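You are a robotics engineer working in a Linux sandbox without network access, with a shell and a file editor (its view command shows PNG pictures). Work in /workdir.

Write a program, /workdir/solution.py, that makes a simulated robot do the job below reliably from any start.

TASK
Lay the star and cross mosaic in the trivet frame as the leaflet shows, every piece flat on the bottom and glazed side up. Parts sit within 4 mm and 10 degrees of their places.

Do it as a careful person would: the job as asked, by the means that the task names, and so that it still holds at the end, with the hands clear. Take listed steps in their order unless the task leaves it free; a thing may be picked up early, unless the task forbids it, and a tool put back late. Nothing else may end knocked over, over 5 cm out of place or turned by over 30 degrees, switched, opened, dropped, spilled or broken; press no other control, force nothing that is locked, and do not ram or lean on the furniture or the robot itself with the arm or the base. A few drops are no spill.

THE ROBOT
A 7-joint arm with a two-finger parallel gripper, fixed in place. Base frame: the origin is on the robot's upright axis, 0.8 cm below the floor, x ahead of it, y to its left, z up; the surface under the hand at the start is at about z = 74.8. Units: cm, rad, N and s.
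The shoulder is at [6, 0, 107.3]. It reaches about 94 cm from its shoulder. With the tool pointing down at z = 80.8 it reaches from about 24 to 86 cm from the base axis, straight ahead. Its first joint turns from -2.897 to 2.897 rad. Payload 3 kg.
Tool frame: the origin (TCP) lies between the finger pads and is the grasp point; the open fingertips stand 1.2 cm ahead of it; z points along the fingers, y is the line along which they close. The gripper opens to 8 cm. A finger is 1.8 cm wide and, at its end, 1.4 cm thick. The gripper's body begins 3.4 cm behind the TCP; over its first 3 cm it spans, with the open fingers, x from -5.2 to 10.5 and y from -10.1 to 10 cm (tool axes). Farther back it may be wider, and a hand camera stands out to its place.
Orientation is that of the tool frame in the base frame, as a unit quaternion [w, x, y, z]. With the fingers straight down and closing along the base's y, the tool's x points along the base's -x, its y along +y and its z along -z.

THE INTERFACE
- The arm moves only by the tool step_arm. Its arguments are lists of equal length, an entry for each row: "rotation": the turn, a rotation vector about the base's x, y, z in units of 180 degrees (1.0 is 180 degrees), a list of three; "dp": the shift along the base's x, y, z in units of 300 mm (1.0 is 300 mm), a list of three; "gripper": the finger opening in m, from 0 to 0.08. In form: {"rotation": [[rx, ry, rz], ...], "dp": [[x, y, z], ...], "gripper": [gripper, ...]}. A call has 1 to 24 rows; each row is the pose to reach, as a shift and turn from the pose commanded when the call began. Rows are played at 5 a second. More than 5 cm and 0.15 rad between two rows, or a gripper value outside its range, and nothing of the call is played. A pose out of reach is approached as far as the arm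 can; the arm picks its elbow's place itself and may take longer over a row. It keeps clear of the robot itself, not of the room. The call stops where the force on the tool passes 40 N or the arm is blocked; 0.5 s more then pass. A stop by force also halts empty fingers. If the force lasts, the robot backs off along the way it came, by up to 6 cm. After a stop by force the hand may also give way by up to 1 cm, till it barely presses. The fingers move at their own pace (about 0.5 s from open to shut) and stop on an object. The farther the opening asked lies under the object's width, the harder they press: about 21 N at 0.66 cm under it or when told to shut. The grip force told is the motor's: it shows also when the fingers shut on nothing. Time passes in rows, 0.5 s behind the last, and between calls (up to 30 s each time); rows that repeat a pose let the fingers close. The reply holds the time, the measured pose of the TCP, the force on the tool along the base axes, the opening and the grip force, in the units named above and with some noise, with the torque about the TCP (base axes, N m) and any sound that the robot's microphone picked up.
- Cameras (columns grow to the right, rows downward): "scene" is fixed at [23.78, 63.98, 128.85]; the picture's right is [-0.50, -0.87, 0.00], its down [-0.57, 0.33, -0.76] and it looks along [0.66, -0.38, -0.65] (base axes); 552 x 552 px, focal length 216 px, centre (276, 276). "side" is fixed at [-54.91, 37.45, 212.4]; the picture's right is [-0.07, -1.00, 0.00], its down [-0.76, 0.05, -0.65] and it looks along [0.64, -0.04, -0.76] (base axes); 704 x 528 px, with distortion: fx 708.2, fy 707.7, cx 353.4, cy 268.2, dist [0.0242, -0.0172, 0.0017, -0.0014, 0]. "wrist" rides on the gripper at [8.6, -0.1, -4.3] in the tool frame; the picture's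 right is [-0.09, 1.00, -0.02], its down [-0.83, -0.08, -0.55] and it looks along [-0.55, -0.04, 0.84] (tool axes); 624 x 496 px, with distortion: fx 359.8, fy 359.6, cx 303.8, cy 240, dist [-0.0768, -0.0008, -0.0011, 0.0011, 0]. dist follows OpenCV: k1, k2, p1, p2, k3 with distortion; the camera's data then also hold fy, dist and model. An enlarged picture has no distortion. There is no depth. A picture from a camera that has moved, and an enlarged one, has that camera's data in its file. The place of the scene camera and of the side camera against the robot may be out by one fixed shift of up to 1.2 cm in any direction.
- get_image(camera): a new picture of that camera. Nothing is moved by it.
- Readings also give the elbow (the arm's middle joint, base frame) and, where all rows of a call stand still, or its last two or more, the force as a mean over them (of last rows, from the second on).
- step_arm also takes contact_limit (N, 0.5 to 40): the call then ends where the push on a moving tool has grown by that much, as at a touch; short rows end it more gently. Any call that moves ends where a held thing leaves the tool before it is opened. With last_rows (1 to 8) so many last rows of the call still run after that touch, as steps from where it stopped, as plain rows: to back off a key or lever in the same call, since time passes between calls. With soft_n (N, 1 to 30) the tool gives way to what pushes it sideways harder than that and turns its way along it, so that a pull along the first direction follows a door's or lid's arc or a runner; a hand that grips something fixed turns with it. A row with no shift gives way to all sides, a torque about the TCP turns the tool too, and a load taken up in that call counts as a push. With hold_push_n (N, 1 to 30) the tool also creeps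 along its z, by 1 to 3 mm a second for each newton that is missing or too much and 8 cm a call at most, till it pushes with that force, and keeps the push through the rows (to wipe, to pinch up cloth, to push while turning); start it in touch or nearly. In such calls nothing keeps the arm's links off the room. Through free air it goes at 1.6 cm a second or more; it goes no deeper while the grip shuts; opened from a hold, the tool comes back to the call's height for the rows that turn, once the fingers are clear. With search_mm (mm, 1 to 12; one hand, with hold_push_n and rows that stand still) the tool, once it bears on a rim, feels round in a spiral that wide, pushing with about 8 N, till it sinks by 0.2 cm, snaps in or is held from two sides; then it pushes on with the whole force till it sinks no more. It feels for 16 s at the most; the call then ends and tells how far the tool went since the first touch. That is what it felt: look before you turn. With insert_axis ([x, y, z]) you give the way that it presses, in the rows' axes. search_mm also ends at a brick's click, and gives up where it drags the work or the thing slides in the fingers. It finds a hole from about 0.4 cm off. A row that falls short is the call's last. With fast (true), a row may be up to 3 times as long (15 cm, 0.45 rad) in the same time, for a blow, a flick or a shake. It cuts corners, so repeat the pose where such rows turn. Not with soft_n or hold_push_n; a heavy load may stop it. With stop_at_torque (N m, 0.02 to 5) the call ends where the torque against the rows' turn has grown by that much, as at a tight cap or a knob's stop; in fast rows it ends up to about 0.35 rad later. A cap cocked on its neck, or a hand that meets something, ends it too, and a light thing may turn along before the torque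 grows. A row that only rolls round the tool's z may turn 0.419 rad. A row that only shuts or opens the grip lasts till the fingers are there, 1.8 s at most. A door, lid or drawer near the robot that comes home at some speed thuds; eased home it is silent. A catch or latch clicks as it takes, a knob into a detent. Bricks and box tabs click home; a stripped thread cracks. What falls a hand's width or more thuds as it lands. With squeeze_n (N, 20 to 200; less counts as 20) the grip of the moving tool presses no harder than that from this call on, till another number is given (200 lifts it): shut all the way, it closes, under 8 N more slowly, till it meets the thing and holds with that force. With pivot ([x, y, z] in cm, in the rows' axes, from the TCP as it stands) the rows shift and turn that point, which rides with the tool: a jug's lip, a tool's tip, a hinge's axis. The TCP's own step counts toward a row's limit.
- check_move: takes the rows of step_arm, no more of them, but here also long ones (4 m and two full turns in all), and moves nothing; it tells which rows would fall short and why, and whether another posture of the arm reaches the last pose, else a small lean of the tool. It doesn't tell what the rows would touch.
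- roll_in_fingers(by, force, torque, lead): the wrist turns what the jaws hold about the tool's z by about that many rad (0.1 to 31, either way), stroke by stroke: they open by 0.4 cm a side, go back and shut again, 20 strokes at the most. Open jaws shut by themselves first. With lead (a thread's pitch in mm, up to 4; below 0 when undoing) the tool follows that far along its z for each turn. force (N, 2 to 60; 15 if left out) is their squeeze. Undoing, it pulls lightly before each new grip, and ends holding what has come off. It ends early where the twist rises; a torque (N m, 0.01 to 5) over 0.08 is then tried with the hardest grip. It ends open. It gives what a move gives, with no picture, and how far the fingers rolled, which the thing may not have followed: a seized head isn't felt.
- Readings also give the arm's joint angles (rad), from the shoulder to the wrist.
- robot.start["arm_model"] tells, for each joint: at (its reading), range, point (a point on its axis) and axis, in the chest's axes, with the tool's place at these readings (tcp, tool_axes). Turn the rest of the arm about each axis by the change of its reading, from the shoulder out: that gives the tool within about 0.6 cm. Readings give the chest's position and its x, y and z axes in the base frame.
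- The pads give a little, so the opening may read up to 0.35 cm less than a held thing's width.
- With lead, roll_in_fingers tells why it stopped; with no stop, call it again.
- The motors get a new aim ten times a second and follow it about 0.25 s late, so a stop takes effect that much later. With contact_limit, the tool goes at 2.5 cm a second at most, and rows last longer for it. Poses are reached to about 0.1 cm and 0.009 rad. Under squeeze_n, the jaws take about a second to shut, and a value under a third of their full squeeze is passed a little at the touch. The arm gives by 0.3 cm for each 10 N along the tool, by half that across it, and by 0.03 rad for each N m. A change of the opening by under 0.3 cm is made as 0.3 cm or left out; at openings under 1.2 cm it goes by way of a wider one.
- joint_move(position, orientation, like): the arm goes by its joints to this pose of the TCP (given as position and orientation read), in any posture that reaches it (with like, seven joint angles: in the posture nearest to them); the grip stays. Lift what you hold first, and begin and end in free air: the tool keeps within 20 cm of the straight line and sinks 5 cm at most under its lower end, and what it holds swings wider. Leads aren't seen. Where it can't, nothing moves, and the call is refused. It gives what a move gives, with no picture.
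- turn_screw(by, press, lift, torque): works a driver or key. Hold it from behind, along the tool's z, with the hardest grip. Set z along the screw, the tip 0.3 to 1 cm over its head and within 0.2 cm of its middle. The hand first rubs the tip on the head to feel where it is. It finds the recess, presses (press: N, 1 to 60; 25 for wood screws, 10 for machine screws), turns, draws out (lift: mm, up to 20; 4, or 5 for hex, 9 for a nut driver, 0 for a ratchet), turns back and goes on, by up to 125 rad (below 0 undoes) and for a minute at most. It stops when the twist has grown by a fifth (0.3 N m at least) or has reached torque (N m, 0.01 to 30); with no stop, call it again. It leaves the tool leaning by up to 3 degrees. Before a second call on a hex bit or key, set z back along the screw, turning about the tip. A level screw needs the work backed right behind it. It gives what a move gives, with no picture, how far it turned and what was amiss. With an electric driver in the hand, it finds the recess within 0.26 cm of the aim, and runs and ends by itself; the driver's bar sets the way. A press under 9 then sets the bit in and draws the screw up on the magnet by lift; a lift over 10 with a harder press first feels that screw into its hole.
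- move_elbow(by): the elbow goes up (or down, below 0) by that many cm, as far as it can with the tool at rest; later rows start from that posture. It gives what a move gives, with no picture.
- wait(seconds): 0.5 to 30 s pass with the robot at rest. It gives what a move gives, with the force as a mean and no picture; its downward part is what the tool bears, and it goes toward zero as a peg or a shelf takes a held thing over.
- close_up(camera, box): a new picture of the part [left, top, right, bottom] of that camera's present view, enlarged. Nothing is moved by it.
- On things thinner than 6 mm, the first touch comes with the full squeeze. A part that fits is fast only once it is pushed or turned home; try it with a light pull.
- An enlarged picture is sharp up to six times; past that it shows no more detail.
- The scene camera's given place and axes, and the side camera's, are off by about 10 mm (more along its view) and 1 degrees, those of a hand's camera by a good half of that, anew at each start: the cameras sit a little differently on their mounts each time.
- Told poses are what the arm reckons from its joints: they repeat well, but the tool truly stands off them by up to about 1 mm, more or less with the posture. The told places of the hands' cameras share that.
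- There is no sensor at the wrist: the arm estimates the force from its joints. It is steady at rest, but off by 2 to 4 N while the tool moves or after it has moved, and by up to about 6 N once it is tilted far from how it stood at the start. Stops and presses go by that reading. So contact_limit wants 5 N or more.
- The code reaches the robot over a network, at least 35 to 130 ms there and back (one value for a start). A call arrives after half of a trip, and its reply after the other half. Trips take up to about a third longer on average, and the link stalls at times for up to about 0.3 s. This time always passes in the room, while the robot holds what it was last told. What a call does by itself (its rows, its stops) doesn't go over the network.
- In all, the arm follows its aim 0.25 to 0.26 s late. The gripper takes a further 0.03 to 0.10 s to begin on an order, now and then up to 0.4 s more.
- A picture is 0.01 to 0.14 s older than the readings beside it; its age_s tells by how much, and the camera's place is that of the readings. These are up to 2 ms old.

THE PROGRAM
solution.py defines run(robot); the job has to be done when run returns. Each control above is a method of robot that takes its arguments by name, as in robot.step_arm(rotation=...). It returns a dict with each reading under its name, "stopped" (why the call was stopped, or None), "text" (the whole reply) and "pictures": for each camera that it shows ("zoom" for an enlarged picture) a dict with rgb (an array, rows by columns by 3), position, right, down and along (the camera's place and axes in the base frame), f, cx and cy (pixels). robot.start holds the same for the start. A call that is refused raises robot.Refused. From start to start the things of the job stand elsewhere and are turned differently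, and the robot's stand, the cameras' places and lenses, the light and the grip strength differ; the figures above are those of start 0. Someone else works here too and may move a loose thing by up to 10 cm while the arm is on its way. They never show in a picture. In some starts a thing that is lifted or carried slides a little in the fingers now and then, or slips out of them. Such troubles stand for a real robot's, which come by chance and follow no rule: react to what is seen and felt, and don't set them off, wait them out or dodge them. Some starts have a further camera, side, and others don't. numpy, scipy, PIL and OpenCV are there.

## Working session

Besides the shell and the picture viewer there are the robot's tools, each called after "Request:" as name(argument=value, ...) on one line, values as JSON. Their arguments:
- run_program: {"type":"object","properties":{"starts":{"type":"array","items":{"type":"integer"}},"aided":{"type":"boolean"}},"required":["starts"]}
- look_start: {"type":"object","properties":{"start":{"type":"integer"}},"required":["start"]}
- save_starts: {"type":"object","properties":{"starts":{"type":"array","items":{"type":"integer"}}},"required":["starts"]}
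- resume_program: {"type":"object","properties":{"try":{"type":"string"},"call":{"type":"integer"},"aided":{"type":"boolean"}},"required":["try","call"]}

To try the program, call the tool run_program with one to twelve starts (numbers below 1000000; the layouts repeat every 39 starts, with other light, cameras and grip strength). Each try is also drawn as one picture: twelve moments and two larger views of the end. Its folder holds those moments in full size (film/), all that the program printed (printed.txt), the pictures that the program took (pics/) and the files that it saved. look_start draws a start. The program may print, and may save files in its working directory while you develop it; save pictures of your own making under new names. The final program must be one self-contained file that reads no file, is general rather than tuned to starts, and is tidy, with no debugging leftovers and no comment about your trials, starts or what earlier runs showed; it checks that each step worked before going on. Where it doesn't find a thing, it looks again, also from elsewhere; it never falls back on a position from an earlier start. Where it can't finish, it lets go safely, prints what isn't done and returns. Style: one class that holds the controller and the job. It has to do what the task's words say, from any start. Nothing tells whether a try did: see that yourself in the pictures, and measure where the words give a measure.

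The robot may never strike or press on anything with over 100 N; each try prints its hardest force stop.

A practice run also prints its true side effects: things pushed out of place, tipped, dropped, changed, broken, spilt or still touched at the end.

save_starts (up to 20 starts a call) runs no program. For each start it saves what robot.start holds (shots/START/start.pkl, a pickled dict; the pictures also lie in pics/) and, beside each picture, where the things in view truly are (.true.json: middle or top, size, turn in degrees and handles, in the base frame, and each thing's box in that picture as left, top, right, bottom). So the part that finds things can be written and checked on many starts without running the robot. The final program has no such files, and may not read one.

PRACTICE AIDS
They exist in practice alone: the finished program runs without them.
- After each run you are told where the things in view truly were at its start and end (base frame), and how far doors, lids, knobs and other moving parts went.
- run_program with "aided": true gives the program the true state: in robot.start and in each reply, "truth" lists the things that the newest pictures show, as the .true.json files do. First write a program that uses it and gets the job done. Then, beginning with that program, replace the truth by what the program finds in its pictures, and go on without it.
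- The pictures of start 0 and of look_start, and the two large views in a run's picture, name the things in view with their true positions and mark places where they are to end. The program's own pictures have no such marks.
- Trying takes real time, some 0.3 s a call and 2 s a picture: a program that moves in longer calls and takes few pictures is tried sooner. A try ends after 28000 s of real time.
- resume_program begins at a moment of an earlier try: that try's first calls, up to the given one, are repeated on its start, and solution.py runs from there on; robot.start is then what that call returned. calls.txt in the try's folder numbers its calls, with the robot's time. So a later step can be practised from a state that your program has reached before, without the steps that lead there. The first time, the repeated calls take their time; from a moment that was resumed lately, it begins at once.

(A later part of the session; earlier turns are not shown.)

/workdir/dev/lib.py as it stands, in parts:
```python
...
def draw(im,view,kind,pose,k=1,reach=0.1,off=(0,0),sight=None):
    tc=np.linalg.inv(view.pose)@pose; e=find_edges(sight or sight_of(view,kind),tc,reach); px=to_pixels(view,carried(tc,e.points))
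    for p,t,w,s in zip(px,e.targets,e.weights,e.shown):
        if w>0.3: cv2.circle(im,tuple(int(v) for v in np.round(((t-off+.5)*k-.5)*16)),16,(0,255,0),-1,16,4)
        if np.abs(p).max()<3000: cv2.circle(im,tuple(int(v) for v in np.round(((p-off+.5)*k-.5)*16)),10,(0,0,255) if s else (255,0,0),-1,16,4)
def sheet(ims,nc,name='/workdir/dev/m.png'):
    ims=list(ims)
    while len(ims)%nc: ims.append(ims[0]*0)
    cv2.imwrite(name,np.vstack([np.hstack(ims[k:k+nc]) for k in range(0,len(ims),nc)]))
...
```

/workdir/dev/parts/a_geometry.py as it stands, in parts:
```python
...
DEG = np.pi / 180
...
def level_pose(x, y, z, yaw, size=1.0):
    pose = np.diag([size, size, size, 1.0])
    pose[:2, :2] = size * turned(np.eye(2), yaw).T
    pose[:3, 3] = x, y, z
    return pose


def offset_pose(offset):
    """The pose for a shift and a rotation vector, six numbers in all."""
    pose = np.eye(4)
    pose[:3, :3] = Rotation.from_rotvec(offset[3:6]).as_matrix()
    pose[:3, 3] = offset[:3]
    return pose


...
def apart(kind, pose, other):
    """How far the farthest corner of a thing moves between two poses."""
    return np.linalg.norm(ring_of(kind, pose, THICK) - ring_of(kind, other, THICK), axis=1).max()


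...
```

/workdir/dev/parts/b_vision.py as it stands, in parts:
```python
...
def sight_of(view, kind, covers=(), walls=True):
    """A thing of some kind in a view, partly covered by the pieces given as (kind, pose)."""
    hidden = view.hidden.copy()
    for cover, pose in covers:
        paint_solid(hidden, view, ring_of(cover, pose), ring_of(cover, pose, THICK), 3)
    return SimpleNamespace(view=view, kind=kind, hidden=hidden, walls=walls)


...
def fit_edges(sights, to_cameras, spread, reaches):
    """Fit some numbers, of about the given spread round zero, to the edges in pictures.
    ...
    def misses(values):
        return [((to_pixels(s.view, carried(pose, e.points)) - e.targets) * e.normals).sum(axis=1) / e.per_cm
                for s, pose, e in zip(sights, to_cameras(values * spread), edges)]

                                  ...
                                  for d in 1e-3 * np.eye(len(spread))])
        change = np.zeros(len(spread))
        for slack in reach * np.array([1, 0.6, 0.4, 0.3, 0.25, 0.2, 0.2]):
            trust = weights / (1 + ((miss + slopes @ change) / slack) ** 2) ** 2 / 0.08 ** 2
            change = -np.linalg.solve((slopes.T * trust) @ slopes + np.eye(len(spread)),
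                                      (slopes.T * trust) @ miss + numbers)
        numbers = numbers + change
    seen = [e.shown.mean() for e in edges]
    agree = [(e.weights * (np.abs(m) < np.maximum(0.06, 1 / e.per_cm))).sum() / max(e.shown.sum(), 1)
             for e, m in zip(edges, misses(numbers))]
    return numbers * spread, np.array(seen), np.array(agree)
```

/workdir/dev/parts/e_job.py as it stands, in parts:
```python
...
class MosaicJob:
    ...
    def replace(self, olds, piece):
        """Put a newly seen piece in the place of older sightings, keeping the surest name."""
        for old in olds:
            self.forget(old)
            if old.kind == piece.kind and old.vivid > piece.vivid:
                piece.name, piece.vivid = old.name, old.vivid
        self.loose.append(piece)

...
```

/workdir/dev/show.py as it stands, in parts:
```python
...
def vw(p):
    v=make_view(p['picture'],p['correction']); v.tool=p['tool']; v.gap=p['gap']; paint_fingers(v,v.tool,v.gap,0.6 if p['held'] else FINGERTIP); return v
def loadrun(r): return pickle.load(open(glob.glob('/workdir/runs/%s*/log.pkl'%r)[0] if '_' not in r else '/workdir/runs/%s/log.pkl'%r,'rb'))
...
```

```bash
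cd /workdir && awk '$1>490 && $1<499' runs/016_start7/log.txt | cut -c1-200; echo; awk '$1>555 && $1<578' runs/016_start7/log.txt | cut -c1-200; python3 dev/show.py 016_start7 3 0.9 65 74d 75d 76d 77 78
```

```text
 490.6 c349    move S(25.62 53.94 77.53 y45.1 l0.0 r-0.0) err [-0.24  0.41 -0.04] [0.03 0.04 0.11] gap 6.86 F [0.40, -1.50, 0.20] j [1.32, 0.59, -0.09]
 493.8 c350    move S(25.62 53.94 75.03 y45.1 l0.0 r-0.0) err [ 0.16  0.41 -0.14] [0.03 0.04 0.11] gap 6.86 F [0.90, -1.50, -0.10] j [1.31, 0.65, -0.08]
 495.0 c351    move S(25.62 53.94 75.03 y45.1 l0.0 r-0.0) err [ 0.16  0.51 -0.04] [0.03 0.04 0.11] gap 5.45 F [0.90, -1.40, -0.30] j [1.31, 0.65, -0.08]
 495.0 c351 set_fingers 0 -> 5.45
 496.5 c352 !! STOP S(25.62 53.94 78.40 y45.1 l0.0 r-0.0) at S(25.57 53.96 77.43 y45.2 l0.0 r0.0) stopped in row 5: the held thing left the tool; the commanded pose is now the measured one [1.00, -1.5
 497.6 c353 take <blue star P(25.62 53.94 73.12 y22.6 t0.0)> <P(0.00 -0.00 1.91 y-157.5 t0.0) 5.51 0.00> -> False
 498.6 c354    move S(25.57 53.96 82.12 y45.2 l0.0 r0.0) err [-0.2 -0.6  0. ] [0. 0. 0.] gap 0.00 F [0.00, -2.10, -1.90] j [1.33, 0.48, -0.10]

 555.1 c397    move S(25.78 54.15 78.40 y180.1 l0.0 r-0.0) err [-0.28 -0.1   0.39] [ 0.16 -0.11  0.  ] gap 5.42 F [0.70, -1.50, -1.10] j [0.96, 0.58, 0.24]
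 555.1 c397 take <blue star P(25.78 54.15 73.12 y22.6 t0.0)> <P(0.00 0.00 1.91 y-22.5 t0.0) 5.51 0.00> -> True
 558.1 c398    move S(46.69 44.57 78.40 y121.4 l0.0 r-0.0) err [0.39 0.34 0.19] [ 0.15  0.06 -0.1 ] gap 5.40 F [0.60, -1.30, -0.70] j [0.80, 0.62, 0.03]
 561.1 c399    move S(67.60 34.98 78.40 y62.8 l0.0 r-0.0) err [-0.74  0.47 -0.21] [ 0.37 -0.06 -0.1 ] gap 5.40 F [0.10, -1.40, -1.40] j [0.67, 0.89, -0.18]
 561.9 c400    move S(67.60 34.98 78.38 y62.8 l0.0 r-0.0) err [0.06 0.07 0.33] [-0.14 -0.22 -0.14] gap 5.40 F [-0.40, -2.20, -1.30] j [0.67, 0.89, -0.18]
 563.0 c402    snap view73
 563.0 c402    fit star [ 2.12  0.06  0.61  0.01 -0.52 -0.05] [0.96] [0.71]
 563.0 c402 measure_held -> True P(0.31 -0.01 2.07 y-22.9 t1.7)
 565.2 c404    snap view74
 565.2 c404    fit frame [ 0.05  0.23 -0.1   0.    0.    0.01] [0.23] [1.]
 565.2 c404 locate_frame -> True P(63.02 35.37 73.09 y-49.6 t0.0)
 566.5 c405    move S(67.73 35.22 78.05 y62.4 l1.7 r-0.0) err [ 0.2  -0.44 -0.09] [-0.01 -0.1   0.02] gap 5.40 F [0.70, -1.10, -1.30] j [0.67, 0.89, -0.19]
 567.3 c406    move S(67.72 35.25 77.85 y62.4 l1.7 r-0.0) err [ 0.09 -0.46  0.36] [-0.01 -0.1   0.02] gap 5.40 F [0.70, -1.60, -1.60] j [0.67, 0.90, -0.19]
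 568.2 c407    move S(67.72 35.26 77.63 y62.4 l1.7 r-0.0) err [-0.31  0.12 -0.04] [-0.01 -0.1   0.02] gap 5.40 F [1.10, -2.00, -1.00] j [0.67, 0.90, -0.19]
 569.0 c408    move S(67.74 35.24 77.44 y62.4 l1.7 r-0.0) err [-0.51  0.15 -0.43] [-0.01 -0.1   0.02] gap 5.40 F [1.60, -1.70, -1.60] j [0.67, 0.91, -0.19]
 571.6 c409    move S(67.76 35.22 76.54 y62.4 l1.7 r-0.0) err [-0.41  0.48 -0.03] [-0.01 -0.1   0.02] gap 5.40 F [0.60, -1.80, 0.10] j [0.67, 0.92, -0.18]
 572.7 c411    snap view75
 572.7 c411    fit star [ 0.05  0.01 -0.1  -0.01  0.01  0.  ] [1.] [0.69]
 572.7 c411 lower S(67.73 35.22 75.97 y62.4 l1.7 r-0.0) 0.55 -> True off mm [-0.2   0.46  0.35]
 574.0 c412    move S(67.76 35.22 76.54 y62.4 l1.7 r-0.0) err [-0.41  0.48  0.17] [-0.01 -0.1   0.02] gap 6.22 F [0.70, -1.60, 0.80] j [0.67, 0.92, -0.18]
 574.0 c412 set_fingers 6.20 -> 6.22
 575.3 c413    move S(67.76 35.22 78.04 y62.4 l1.7 r-0.0) err [ 0.09  0.28 -0.03] [-0.01 -0.   -0.04] gap 6.22 F [0.30, -1.50, -1.00] j [0.67, 0.89, -0.19]
 576.7 c414    move S(67.76 35.22 85.04 y62.4 l1.7 r-0.0) err [-0.21 -0.12  0.17] [-0.01  0.06  0.06] gap 6.22 F [0.60, -1.00, -0.10] j [0.68, 0.76, -0.20]
 576.7 c414 lay <blue star P(3.20 3.20 0.80 y0.0 t0.0)> P(3.20 3.20 0.80 y-45.0 t0.0) -> True
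 577.7 c416    snap view76
 577.7 c416    fit frame [ 0.03  0.12 -0.05  0.    0.   -0.01] [0.43] [1.]
 577.7 c416 locate_frame -> True P(63.03 35.38 73.08 y-49.7 t0.0)
 577.7 c416 inspect <corner P(-6.40 -6.40 0.80 y0.0 t0.0)> [view76] -> None RES P(0.05 -0.02 -0.00 y-0.1 t0.0) FIT [ 0.53 -0.23  0.    0.    0.   -0.02] [1.] [0.85]
 577.7 c416 inspect <corner P(6.40 -6.40 0.80 y90.0 t0.0)> [view76] -> None RES P(-0.10 -0.04 -0.00 y0.1 t0.0) FIT [-0.96 -0.42  0.    0.    0.    0.01] [1.] [1.]
 577.7 c416 inspect <corner P(6.40 6.40 0.80 y180.0 t0.0)> [view76] -> None RES P(0.01 -0.06 -0.00 y-2.2 t0.0) FIT [ 0.08 -0.57  0.    0.    0.   -0.39] [1.] [0.95]
 577.7 c416 inspect <corner P(-6.40 6.40 0.80 y-90.0 t0.0)> [view76] -> None RES P(0.04 -0.02 -0.00 y0.1 t0.0) FIT [ 0.42 -0.24  0.    0.    0.    0.02] [1.] [1.]
 577.7 c416 inspect <edge P(0.00 -6.40 0.80 y0.0 t0.0)> [view76] -> None RES P(0.04 -0.04 -0.00 y-0.1 t0.0) FIT [ 0.44 -0.38  0.    0.    0.   -0.02] [1.] [0.7]
 577.7 c416 inspect <edge P(6.40 -0.00 0.80 y90.0 t0.0)> [view76] -> None RES P(0.09 -0.04 -0.00 y0.1 t0.0) FIT [ 0.85 -0.43  0.    0.    0.    0.02] [1.] [0.71]
 577.7 c416 inspect <edge P(0.00 6.40 0.80 y180.0 t0.0)> [view76] -> None RES P(0.06 -0.18 -0.00 y-0.4 t0.0) FIT [ 0.64 -1.79  0.    0.    0.   -0.07] [1.] [0.94]
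 577.7 c416 inspect <edge P(-6.40 0.00 0.80 y-90.0 t0.0)> [view76] -> None RES P(-0.03 -0.07 -0.00 y0.1 t0.0) FIT [-0.29 -0.66  0.    0.    0.    0.01] [1.] [0.96]
 577.7 c416 inspect <blue star P(3.20 3.20 0.80 y0.0 t0.0)> [view76] -> None RES None FIT [-1.39  2.87  0.    0.    0.   -0.26] [1.] [0.69]
 577.7 c416 inspect <blue star P(-3.20 -3.20 0.80 y0.0 t0.0)> [view76] -> None RES P(-0.04 -0.02 -0.00 y-0.1 t0.0) FIT [-0.42 -0.16  0.    0.    0.   -0.02] [1.] [0.99]
```

View /workdir/dev/m.png

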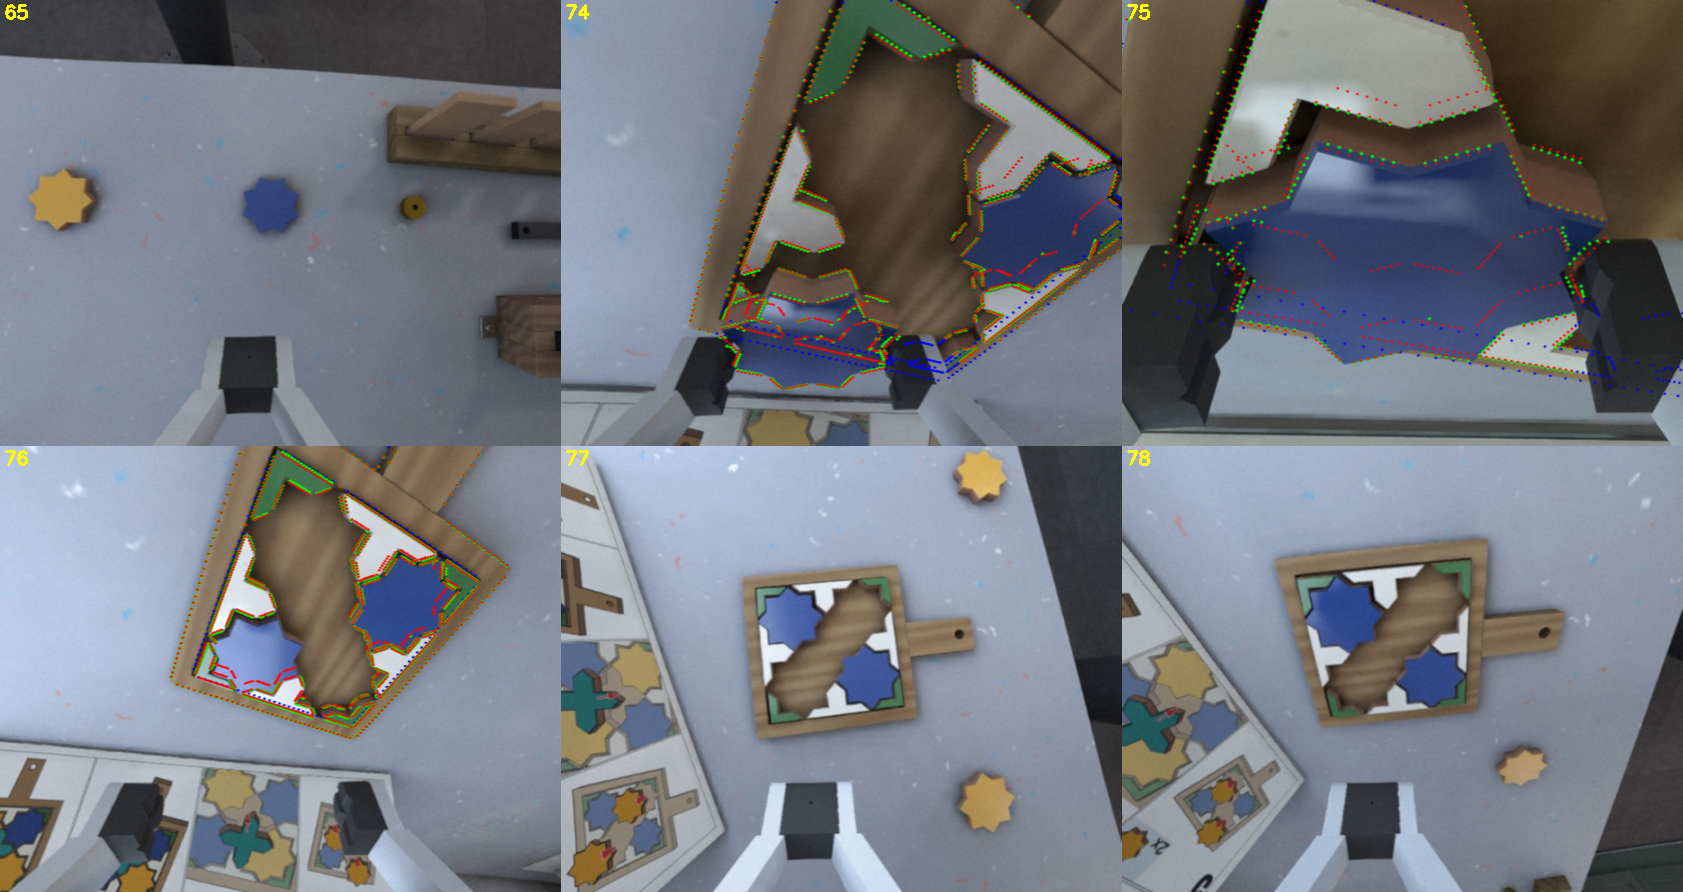

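```bash
cd /workdir && cat > dev/t1.py <<'EOF'
exec(open('/workdir/dev/show.py').read())
P,S=loadrun('016_start7')
p=P[73]; v=vw(p); sight=sight_of(v,'star'); held=p['held'][1]
to_pads=np.linalg.inv(v.pose)@v.tool@level_pose(0,0,1,0)
def fitted(slide,spread=(0.2,0.03,0.1,0.01,0.08,0.03),re=(0.3,0.2,0.15,0.1,0.1)):
    start=offset_pose(slide)@level_pose(0,0,-1,0)@held
    o,seen,ag=fit_edges([sight],lambda d:[to_pads@offset_pose(d)@start],spread,re)
    M=offset_pose(o)@offset_pose(slide)
    return ag[0],seen[0],np.r_[M[:3,3],Rotation.from_matrix(M[:3,:3]).as_rotvec()/DEG],level_pose(0,0,1,0)@offset_pose(o)@start
R=[fitted([x,0,z,0,pi,0]) for x,z,pi in itertools.product((0,-.4,.4,-.8,.8),(0,.3),(0,-.15,.15,-.35,.35))]
R.sort(key=lambda r:-r[0])
for r in R[:8]: print(r[:3])
R2=[fitted([x,0,z,0,pi,0],(0.4,0.05,0.3,0.05,0.2,0.06),(0.5,0.4,0.3,0.2,0.15,0.1)) for x,z,pi in itertools.product((0,-.5,.5),(0,),(0,-.2,.2))]
R2.sort(key=lambda r:-r[0])
for r in R2[:8]: print(r[:3])
ims=[]
for h in (held,R[0][3],R2[0][3]):
    im=p['picture']['rgb'][...,::-1].copy(); draw(im,v,'star',v.tool@h,1); ims.append(im)
sheet(ims,3); print(im.shape)
EOF
python3 dev/t1.py
```

```text
(np.float64(0.8655027013246704), np.float64(1.0), array([ 0.283, -0.011,  0.151, -0.055,  1.692, -0.432]))
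(np.float64(0.8634331839425223), np.float64(1.0), array([ 0.036, -0.013,  0.323,  0.029, -0.03 , -0.012]))
(np.float64(0.8571428571428571), np.float64(1.0), array([-0.003, -0.012,  0.346,  0.067, -0.239,  0.068]))
(np.float64(0.8569895608084542), np.float64(1.0), array([ 0.001, -0.012,  0.344,  0.063, -0.18 ,  0.067]))
(np.float64(0.8563825334821429), np.float64(1.0), array([ 0.024, -0.013,  0.33 ,  0.043, -0.058,  0.014]))
(np.float64(0.7688456425050489), np.float64(1.0), array([-0.195, -0.004,  0.376, -0.076,  0.991,  0.52 ]))
(np.float64(0.710013204546117), np.float64(0.9571428571428572), array([ 0.212,  0.006,  0.061,  0.03 , -2.98 , -0.289]))
(np.float64(0.6731864666116649), np.float64(0.9863945578231292), array([ 0.455, -0.033,  0.065, -0.013,  2.544, -1.381]))
(np.float64(0.8571428571428571), np.float64(1.0), array([-0.002, -0.015,  0.346,  0.076, -0.232,  0.083]))
(np.float64(0.8571428571428571), np.float64(1.0), array([ 0.007, -0.015,  0.341,  0.058, -0.191,  0.053]))
(np.float64(0.8571428571428571), np.float64(1.0), array([ 0.006, -0.015,  0.341,  0.062, -0.189,  0.057]))
(np.float64(0.6078380755524138), np.float64(0.9571428571428572), array([ -0.048,  -0.011,   0.057,  -0.35 , -13.354,  -0.201]))
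(np.float64(0.6021976470947266), np.float64(1.0), array([-0.132, -0.01 ,  0.304,  0.13 , -5.645,  0.31 ]))
(np.float64(0.6011800623651761), np.float64(0.9571428571428572), array([ -0.123,  -0.011,   0.115,  -0.304, -14.215,  -0.173]))
(np.float64(0.5260187421526228), np.float64(1.0), array([-0.034, -0.008,  0.243, -0.365, -5.31 , -0.402]))
(np.float64(0.47187649364202794), np.float64(0.9161290322580645), array([-0.66 ,  0.019, -0.046,  0.369,  2.993, -0.882]))
(497, 624, 3)
```

View /workdir/dev/m.png

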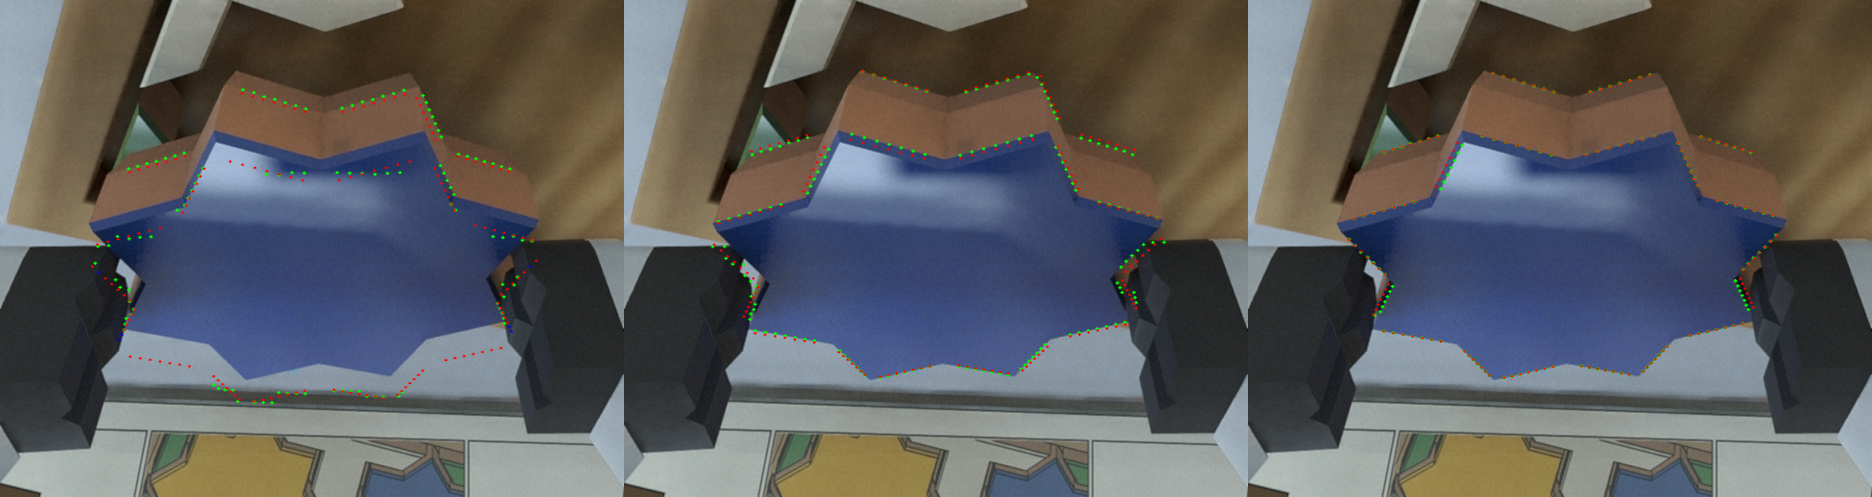

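```bash
cd /workdir && python3 - <<'EOF'
import re
p='dev/parts/b_vision.py'; s=open(p).read()
old=s[s.index("    agree = [(e.weights * (np.abs(m)"):s.index("    return numbers * spread, np.array(seen)")]
new='''    agree = [e.weights @ np.maximum(1 - (m / np.maximum(0.08, 1.4 / e.per_cm)) ** 2, 0) / max(e.shown.sum(), 1)
             for e, m in zip(edges, misses(numbers))]
'''
open(p,'w').write(s.replace(old,new))
EOF
cat > dev/t2.py <<'EOF'
exec(open('/workdir/dev/show.py').read())
rng=np.random.default_rng(0)
def measure(sight,held,spread,re,starts):
    v=sight.view; to_pads=np.linalg.inv(v.pose)@v.tool@level_pose(0,0,1,0)
    def fitted(start,re=re):
        o,seen,ag=fit_edges([sight],lambda d:[to_pads@offset_pose(d)@start],spread,re)
        return ag[0],offset_pose(o)@start
    b=max((fitted(offset_pose([x,0,z,0,p,0])@level_pose(0,0,-1,0)@held) for x,z,p in starts),key=lambda f:f[0])
    b=fitted(b[1],(0.25,0.2,0.15,0.1))
    return b[0],level_pose(0,0,1,0)@b[1]
cfgs={'A':((0.2,0.03,0.25,0.02,0.15,0.03),(0.4,0.3,0.2,0.15),list(itertools.product((0,),(0,0.3),(0,-.2,.2)))),
      'B':((0.2,0.03,0.25,0.02,0.15,0.03),(0.35,0.25,0.2),list(itertools.product((0,-.4,.4),(0,0.3),(0,-.2,.2))))}
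for r in sys.argv[1:]:
    P,S=loadrun(r); n=0
    for i,p in enumerate(P[:110]):
        if p['held'] and p['picture']['f']>420 and not P[i-1]['held']:
            v=vw(p); kind,held=p['held']; sight=sight_of(v,kind)
            a,true=measure(sight,held,*cfgs['B']); out=''
            M=level_pose(0,0,-1,0)@true@np.linalg.inv(held)@level_pose(0,0,1,0)
            ds=[[rng.normal()*.15,0,rng.uniform(0,.5),0,rng.normal()*.15,0] for k in range(3)]
            for name,c in cfgs.items():
                t=time.time(); es=[]
                for d in ds:
                    h0=level_pose(0,0,1,0)@np.linalg.inv(offset_pose(d))@level_pose(0,0,-1,0)@true
                    a2,h=measure(sight,h0,*c); es.append('%.1f(%.2f)'%(10*apart(kind,h,true),a2) if apart(kind,h,true)>0.04 else '.')
                out+=' %s %s %.1fs'%(name,' '.join(es),(time.time()-t)/3)
            print(r[-7:],i,kind,'%.2f'%a,(10*M[:3,3]).round(1),(Rotation.from_matrix(M[:3,:3]).as_rotvec()/DEG).round(1),out)
EOF
(python3 dev/t2.py 016_start7 > /tmp/a.txt &  python3 dev/t2.py 016_start8 > /tmp/b.txt; wait); cat /tmp/a.txt /tmp/b.txt
```

```text
_start7 20 corner 0.93 [-0.6  0.1  0. ] [0.4 0.4 0.1]  A . . . 0.1s B . 0.6(0.96) 0.7(0.97) 0.1s
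_start7 26 corner 0.92 [-0.2 -0.1  0.2] [-0.4  0.1 -0. ]  A . . . 0.1s B 0.5(0.97) 0.5(0.97) 0.6(0.97) 0.1s
_start7 31 corner 0.98 [ 0.3 -0.1  0.2] [ 0.   0.4 -0.5]  A . . . 0.1s B . . . 0.1s
_start7 36 corner 0.90 [ 0.  -0.1  0.6] [-0.1  0.2  0.1]  A 0.4(0.90) . . 0.1s B . . . 0.1s
_start7 41 edge 0.98 [-0.8 -0.1  0.1] [ 0.1 -0.2 -0.2]  A . . . 0.1s B . . . 0.2s
_start7 46 edge 0.99 [-0.1 -0.   0.6] [ 0.  -3.5  0. ]  A . 5.2(0.79) . 0.1s B . . . 0.2s
_start7 51 edge 0.99 [-0.1 -0.1  0.2] [-0.  -0.3  0.1]  A . . . 0.1s B . . . 0.2s
_start7 59 edge 0.97 [1.1 0.  0.2] [ 0.2 -4.   0.1]  A . 7.5(0.90) . 0.1s B . . . 0.2s
_start7 68 star 0.90 [ 0.8 -0.2  0.2] [ 0.3 -0.1  0.1]  A . . . 0.1s B . . . 0.2s
_start7 73 star 0.90 [-0.2 -0.1  3.6] [ 0.1 -0.3  0.1]  A . . 3.2(0.55) 0.1s B . . . 0.2s
_start8 17 corner 0.97 [ 0.2 -0.1 -0.2] [-0.2  0.3  0.1]  A . . 0.4(0.97) 0.1s B . . . 0.1s
_start8 25 corner 0.99 [-0.2  0.1  0.5] [0.4 0.6 0.3]  A . . . 0.1s B 0.5(0.99) . . 0.1s
_start8 31 corner 0.95 [-0.8  0.1  0.9] [0.3 0.7 0.2]  A . . . 0.1s B . . . 0.1s
_start8 36 corner 0.91 [0.2 0.1 2.6] [-0.2 -3.4  0.3]  A . . 4.6(0.77) 0.1s B . . . 0.1s
_start8 43 corner 0.91 [ 0.4  0.  -0.1] [ 0.1 -1.3 -0.3]  A 0.6(0.93) 1.0(0.94) 1.5(0.94) 0.1s B 1.6(0.86) 1.5(0.87) . 0.1s
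_start8 48 edge 0.99 [ 0.  -0.  -0.5] [-0.1 -0.2  0.1]  A . . . 0.1s B . . . 0.2s
_start8 53 edge 0.99 [-0.1 -0.   1.2] [ 0.  -5.   0.1]  A . . . 0.1s B . . . 0.2s
_start8 58 edge 0.99 [ 0.4 -0.1 -0. ] [-0.2 -0.2  0.1]  A . . . 0.1s B . . . 0.2s
_start8 63 edge 0.87 [ 0.6 -0.1 -0.8] [-0.4 -0.4 -0.2]  A 0.8(0.89) 0.5(0.88) 0.8(0.89) 0.1s B 0.7(0.89) . 0.7(0.89) 0.2s
_start8 70 edge 0.98 [ 0.4 -0.   0. ] [-0.3  2.5  0.2]  A . . . 0.1s B . . . 0.2s
_start8 75 star 0.93 [-0.4 -0.1 -0.6] [0.  0.1 0.1]  A . . . 0.1s B . . . 0.2s
_start8 81 star 0.87 [-0.  -0.   0.1] [ 0.   0.1 -0. ]  A . . . 0.1s B . . . 0.2s
_start8 86 star 0.93 [-0.9 -0.1 -0.3] [-0.4 -0.5 -0.1]  A 0.6(0.93) 0.5(0.94) . 0.1s B . 0.4(0.94) . 0.2s
```

```bash
cd /workdir && awk '$1>585 && $1<606' runs/016_start1/log.txt | cut -c1-220; grep -h "roomier_place" runs/016_start8/log.txt | head -3
```

```text
 587.4 c405    move S(60.10 30.29 88.79 y125.8 l-36.0 r0.0) err [-0.17 -0.11  0.28] [0.18 0.07 0.23] gap 0.00 F [-2.20, -1.30, -1.20] j [0.52, 0.50, 0.14]
 588.6 c406    move S(60.59 40.44 88.79 y125.8 l-36.0 r0.0) err [-0.12 -0.36  0.18] [-0.11  0.12  0.3 ] gap 0.00 F [-0.20, -3.20, -2.10] j [0.63, 0.70, 0.18]
 589.4 c407    move S(60.59 40.44 89.27 y125.8 l-36.0 r0.0) err [-0.62 -0.26 -0.19] [0.16 0.09 0.12] gap 0.00 F [-0.50, -1.90, -3.10] j [0.63, 0.69, 0.18]
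 590.5 c409    snap view81
 590.5 c409    fit frame [-0.29 -0.08 -0.08  0.    0.    0.  ] [0.83] [1.]
 590.5 c409 locate_frame -> True P(72.97 36.58 74.78 y-23.9 t0.0)
 590.5 c409 notice_tumbled [view80, view81] corner [65.44 33.7  75.99] -> None [<corner P(81.68 39.96 75.39 y157.7 t8.7)>, <corner P(58.70 44.73 74.79 y75.8 t0.0)>, <corner P(63.78 33.27 76.28 y-24.6 t12.8)>]
 590.5 c409 look_for corner [65.44 33.7  77.07] -> None
 590.5 c409 plan [<corner P(63.78 33.27 76.28 y-24.6 t12.8)>] -> [<corner P(63.78 33.27 76.28 y-24.6 t12.8)>, <P(2.01 0.50 1.96 y-90.0 t0.0) 0.78 0.00>, <corner P(-6.40 -6.40 0.80 y0.0 t0.0)>, P(-6.40 -6.40 0.80 y0.0 t0.
 594.3 c410    move S(65.44 34.68 85.12 y65.4 l0.9 r12.8) err [ 0.15 -0.05  0.34] [-0.14 -0.09  0.02] gap 2.21 F [-2.10, -4.00, -0.80] j [0.24, 0.78, 0.31]
 595.4 c412    snap view82
 595.4 c412    fit corner [ 0.36 -0.49 -0.21  0.08  0.12 -0.11] [1.] [0.69]
 597.1 c413    move S(65.49 34.59 80.59 y64.8 l1.3 r13.5) err [0.25 0.05 0.55] [0.31 0.14 0.05] gap 2.21 F [-0.50, -3.20, 0.10] j [0.24, 0.87, 0.30]
 600.3 c414    move S(65.49 34.59 78.09 y64.8 l1.3 r13.5) err [ 0.05 -0.05 -0.25] [0.31 0.14 0.05] gap 2.21 F [-0.60, -2.00, 0.30] j [0.25, 0.91, 0.29]
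 601.1 c415 !! STOP S(65.49 34.59 78.09 y64.8 l1.3 r13.5) at S(65.58 34.61 78.22 y65.1 l1.4 r13.5) stopped in row 1: the force on the tool passed its limit at 40 N (the readings are from after the stop); the commanded po
 601.1 c415 set_fingers 0 -> 0.00
 601.1 c415 note_mishap S(65.49 34.59 78.09 y64.8 l1.3 r13.5) -> None
 602.5 c416    move S(65.58 34.61 78.22 y65.1 l1.4 r13.5) err [-0.1 -0.1  0. ] [0. 0. 0.] gap 2.21 F [-1.70, -0.80, -1.40] j [0.25, 0.91, 0.29]
 602.5 c416 set_fingers 2.18 -> 2.21
 604.1 c417    move S(65.49 34.59 83.09 y64.8 l1.3 r13.5) err [-0.35 -0.05 -0.45] [0.31 0.14 0.05] gap 2.21 F [-2.10, -2.10, -1.50] j [0.24, 0.82, 0.31]
 604.1 c417 take <corner P(63.79 33.21 76.25 y-25.2 t13.5)> <P(2.01 0.50 1.96 y-90.0 t0.0) 0.78 0.00> -> False
 605.4 c418    move S(65.49 34.59 83.79 y64.8 l1.3 r13.5) err [-0.35 -0.05 -0.22] [-0.04  0.2   0.  ] gap 0.00 F [-2.50, -2.00, -1.70] j [0.24, 0.81, 0.31]
 633.8 c476 roomier_place <edge P(58.49 23.46 74.68 y55.8 t4.1)> -> P(63.85 18.96 74.68 y55.8 t4.1)
 666.7 c495 roomier_place <edge P(50.12 21.85 74.79 y-33.2 t6.1)> -> P(50.08 21.87 74.41 y-33.9 t0.0)
 684.0 c507 roomier_place <edge P(58.52 23.52 74.38 y56.2 t3.2)> -> P(58.45 23.54 74.42 y56.3 t0.0)
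```

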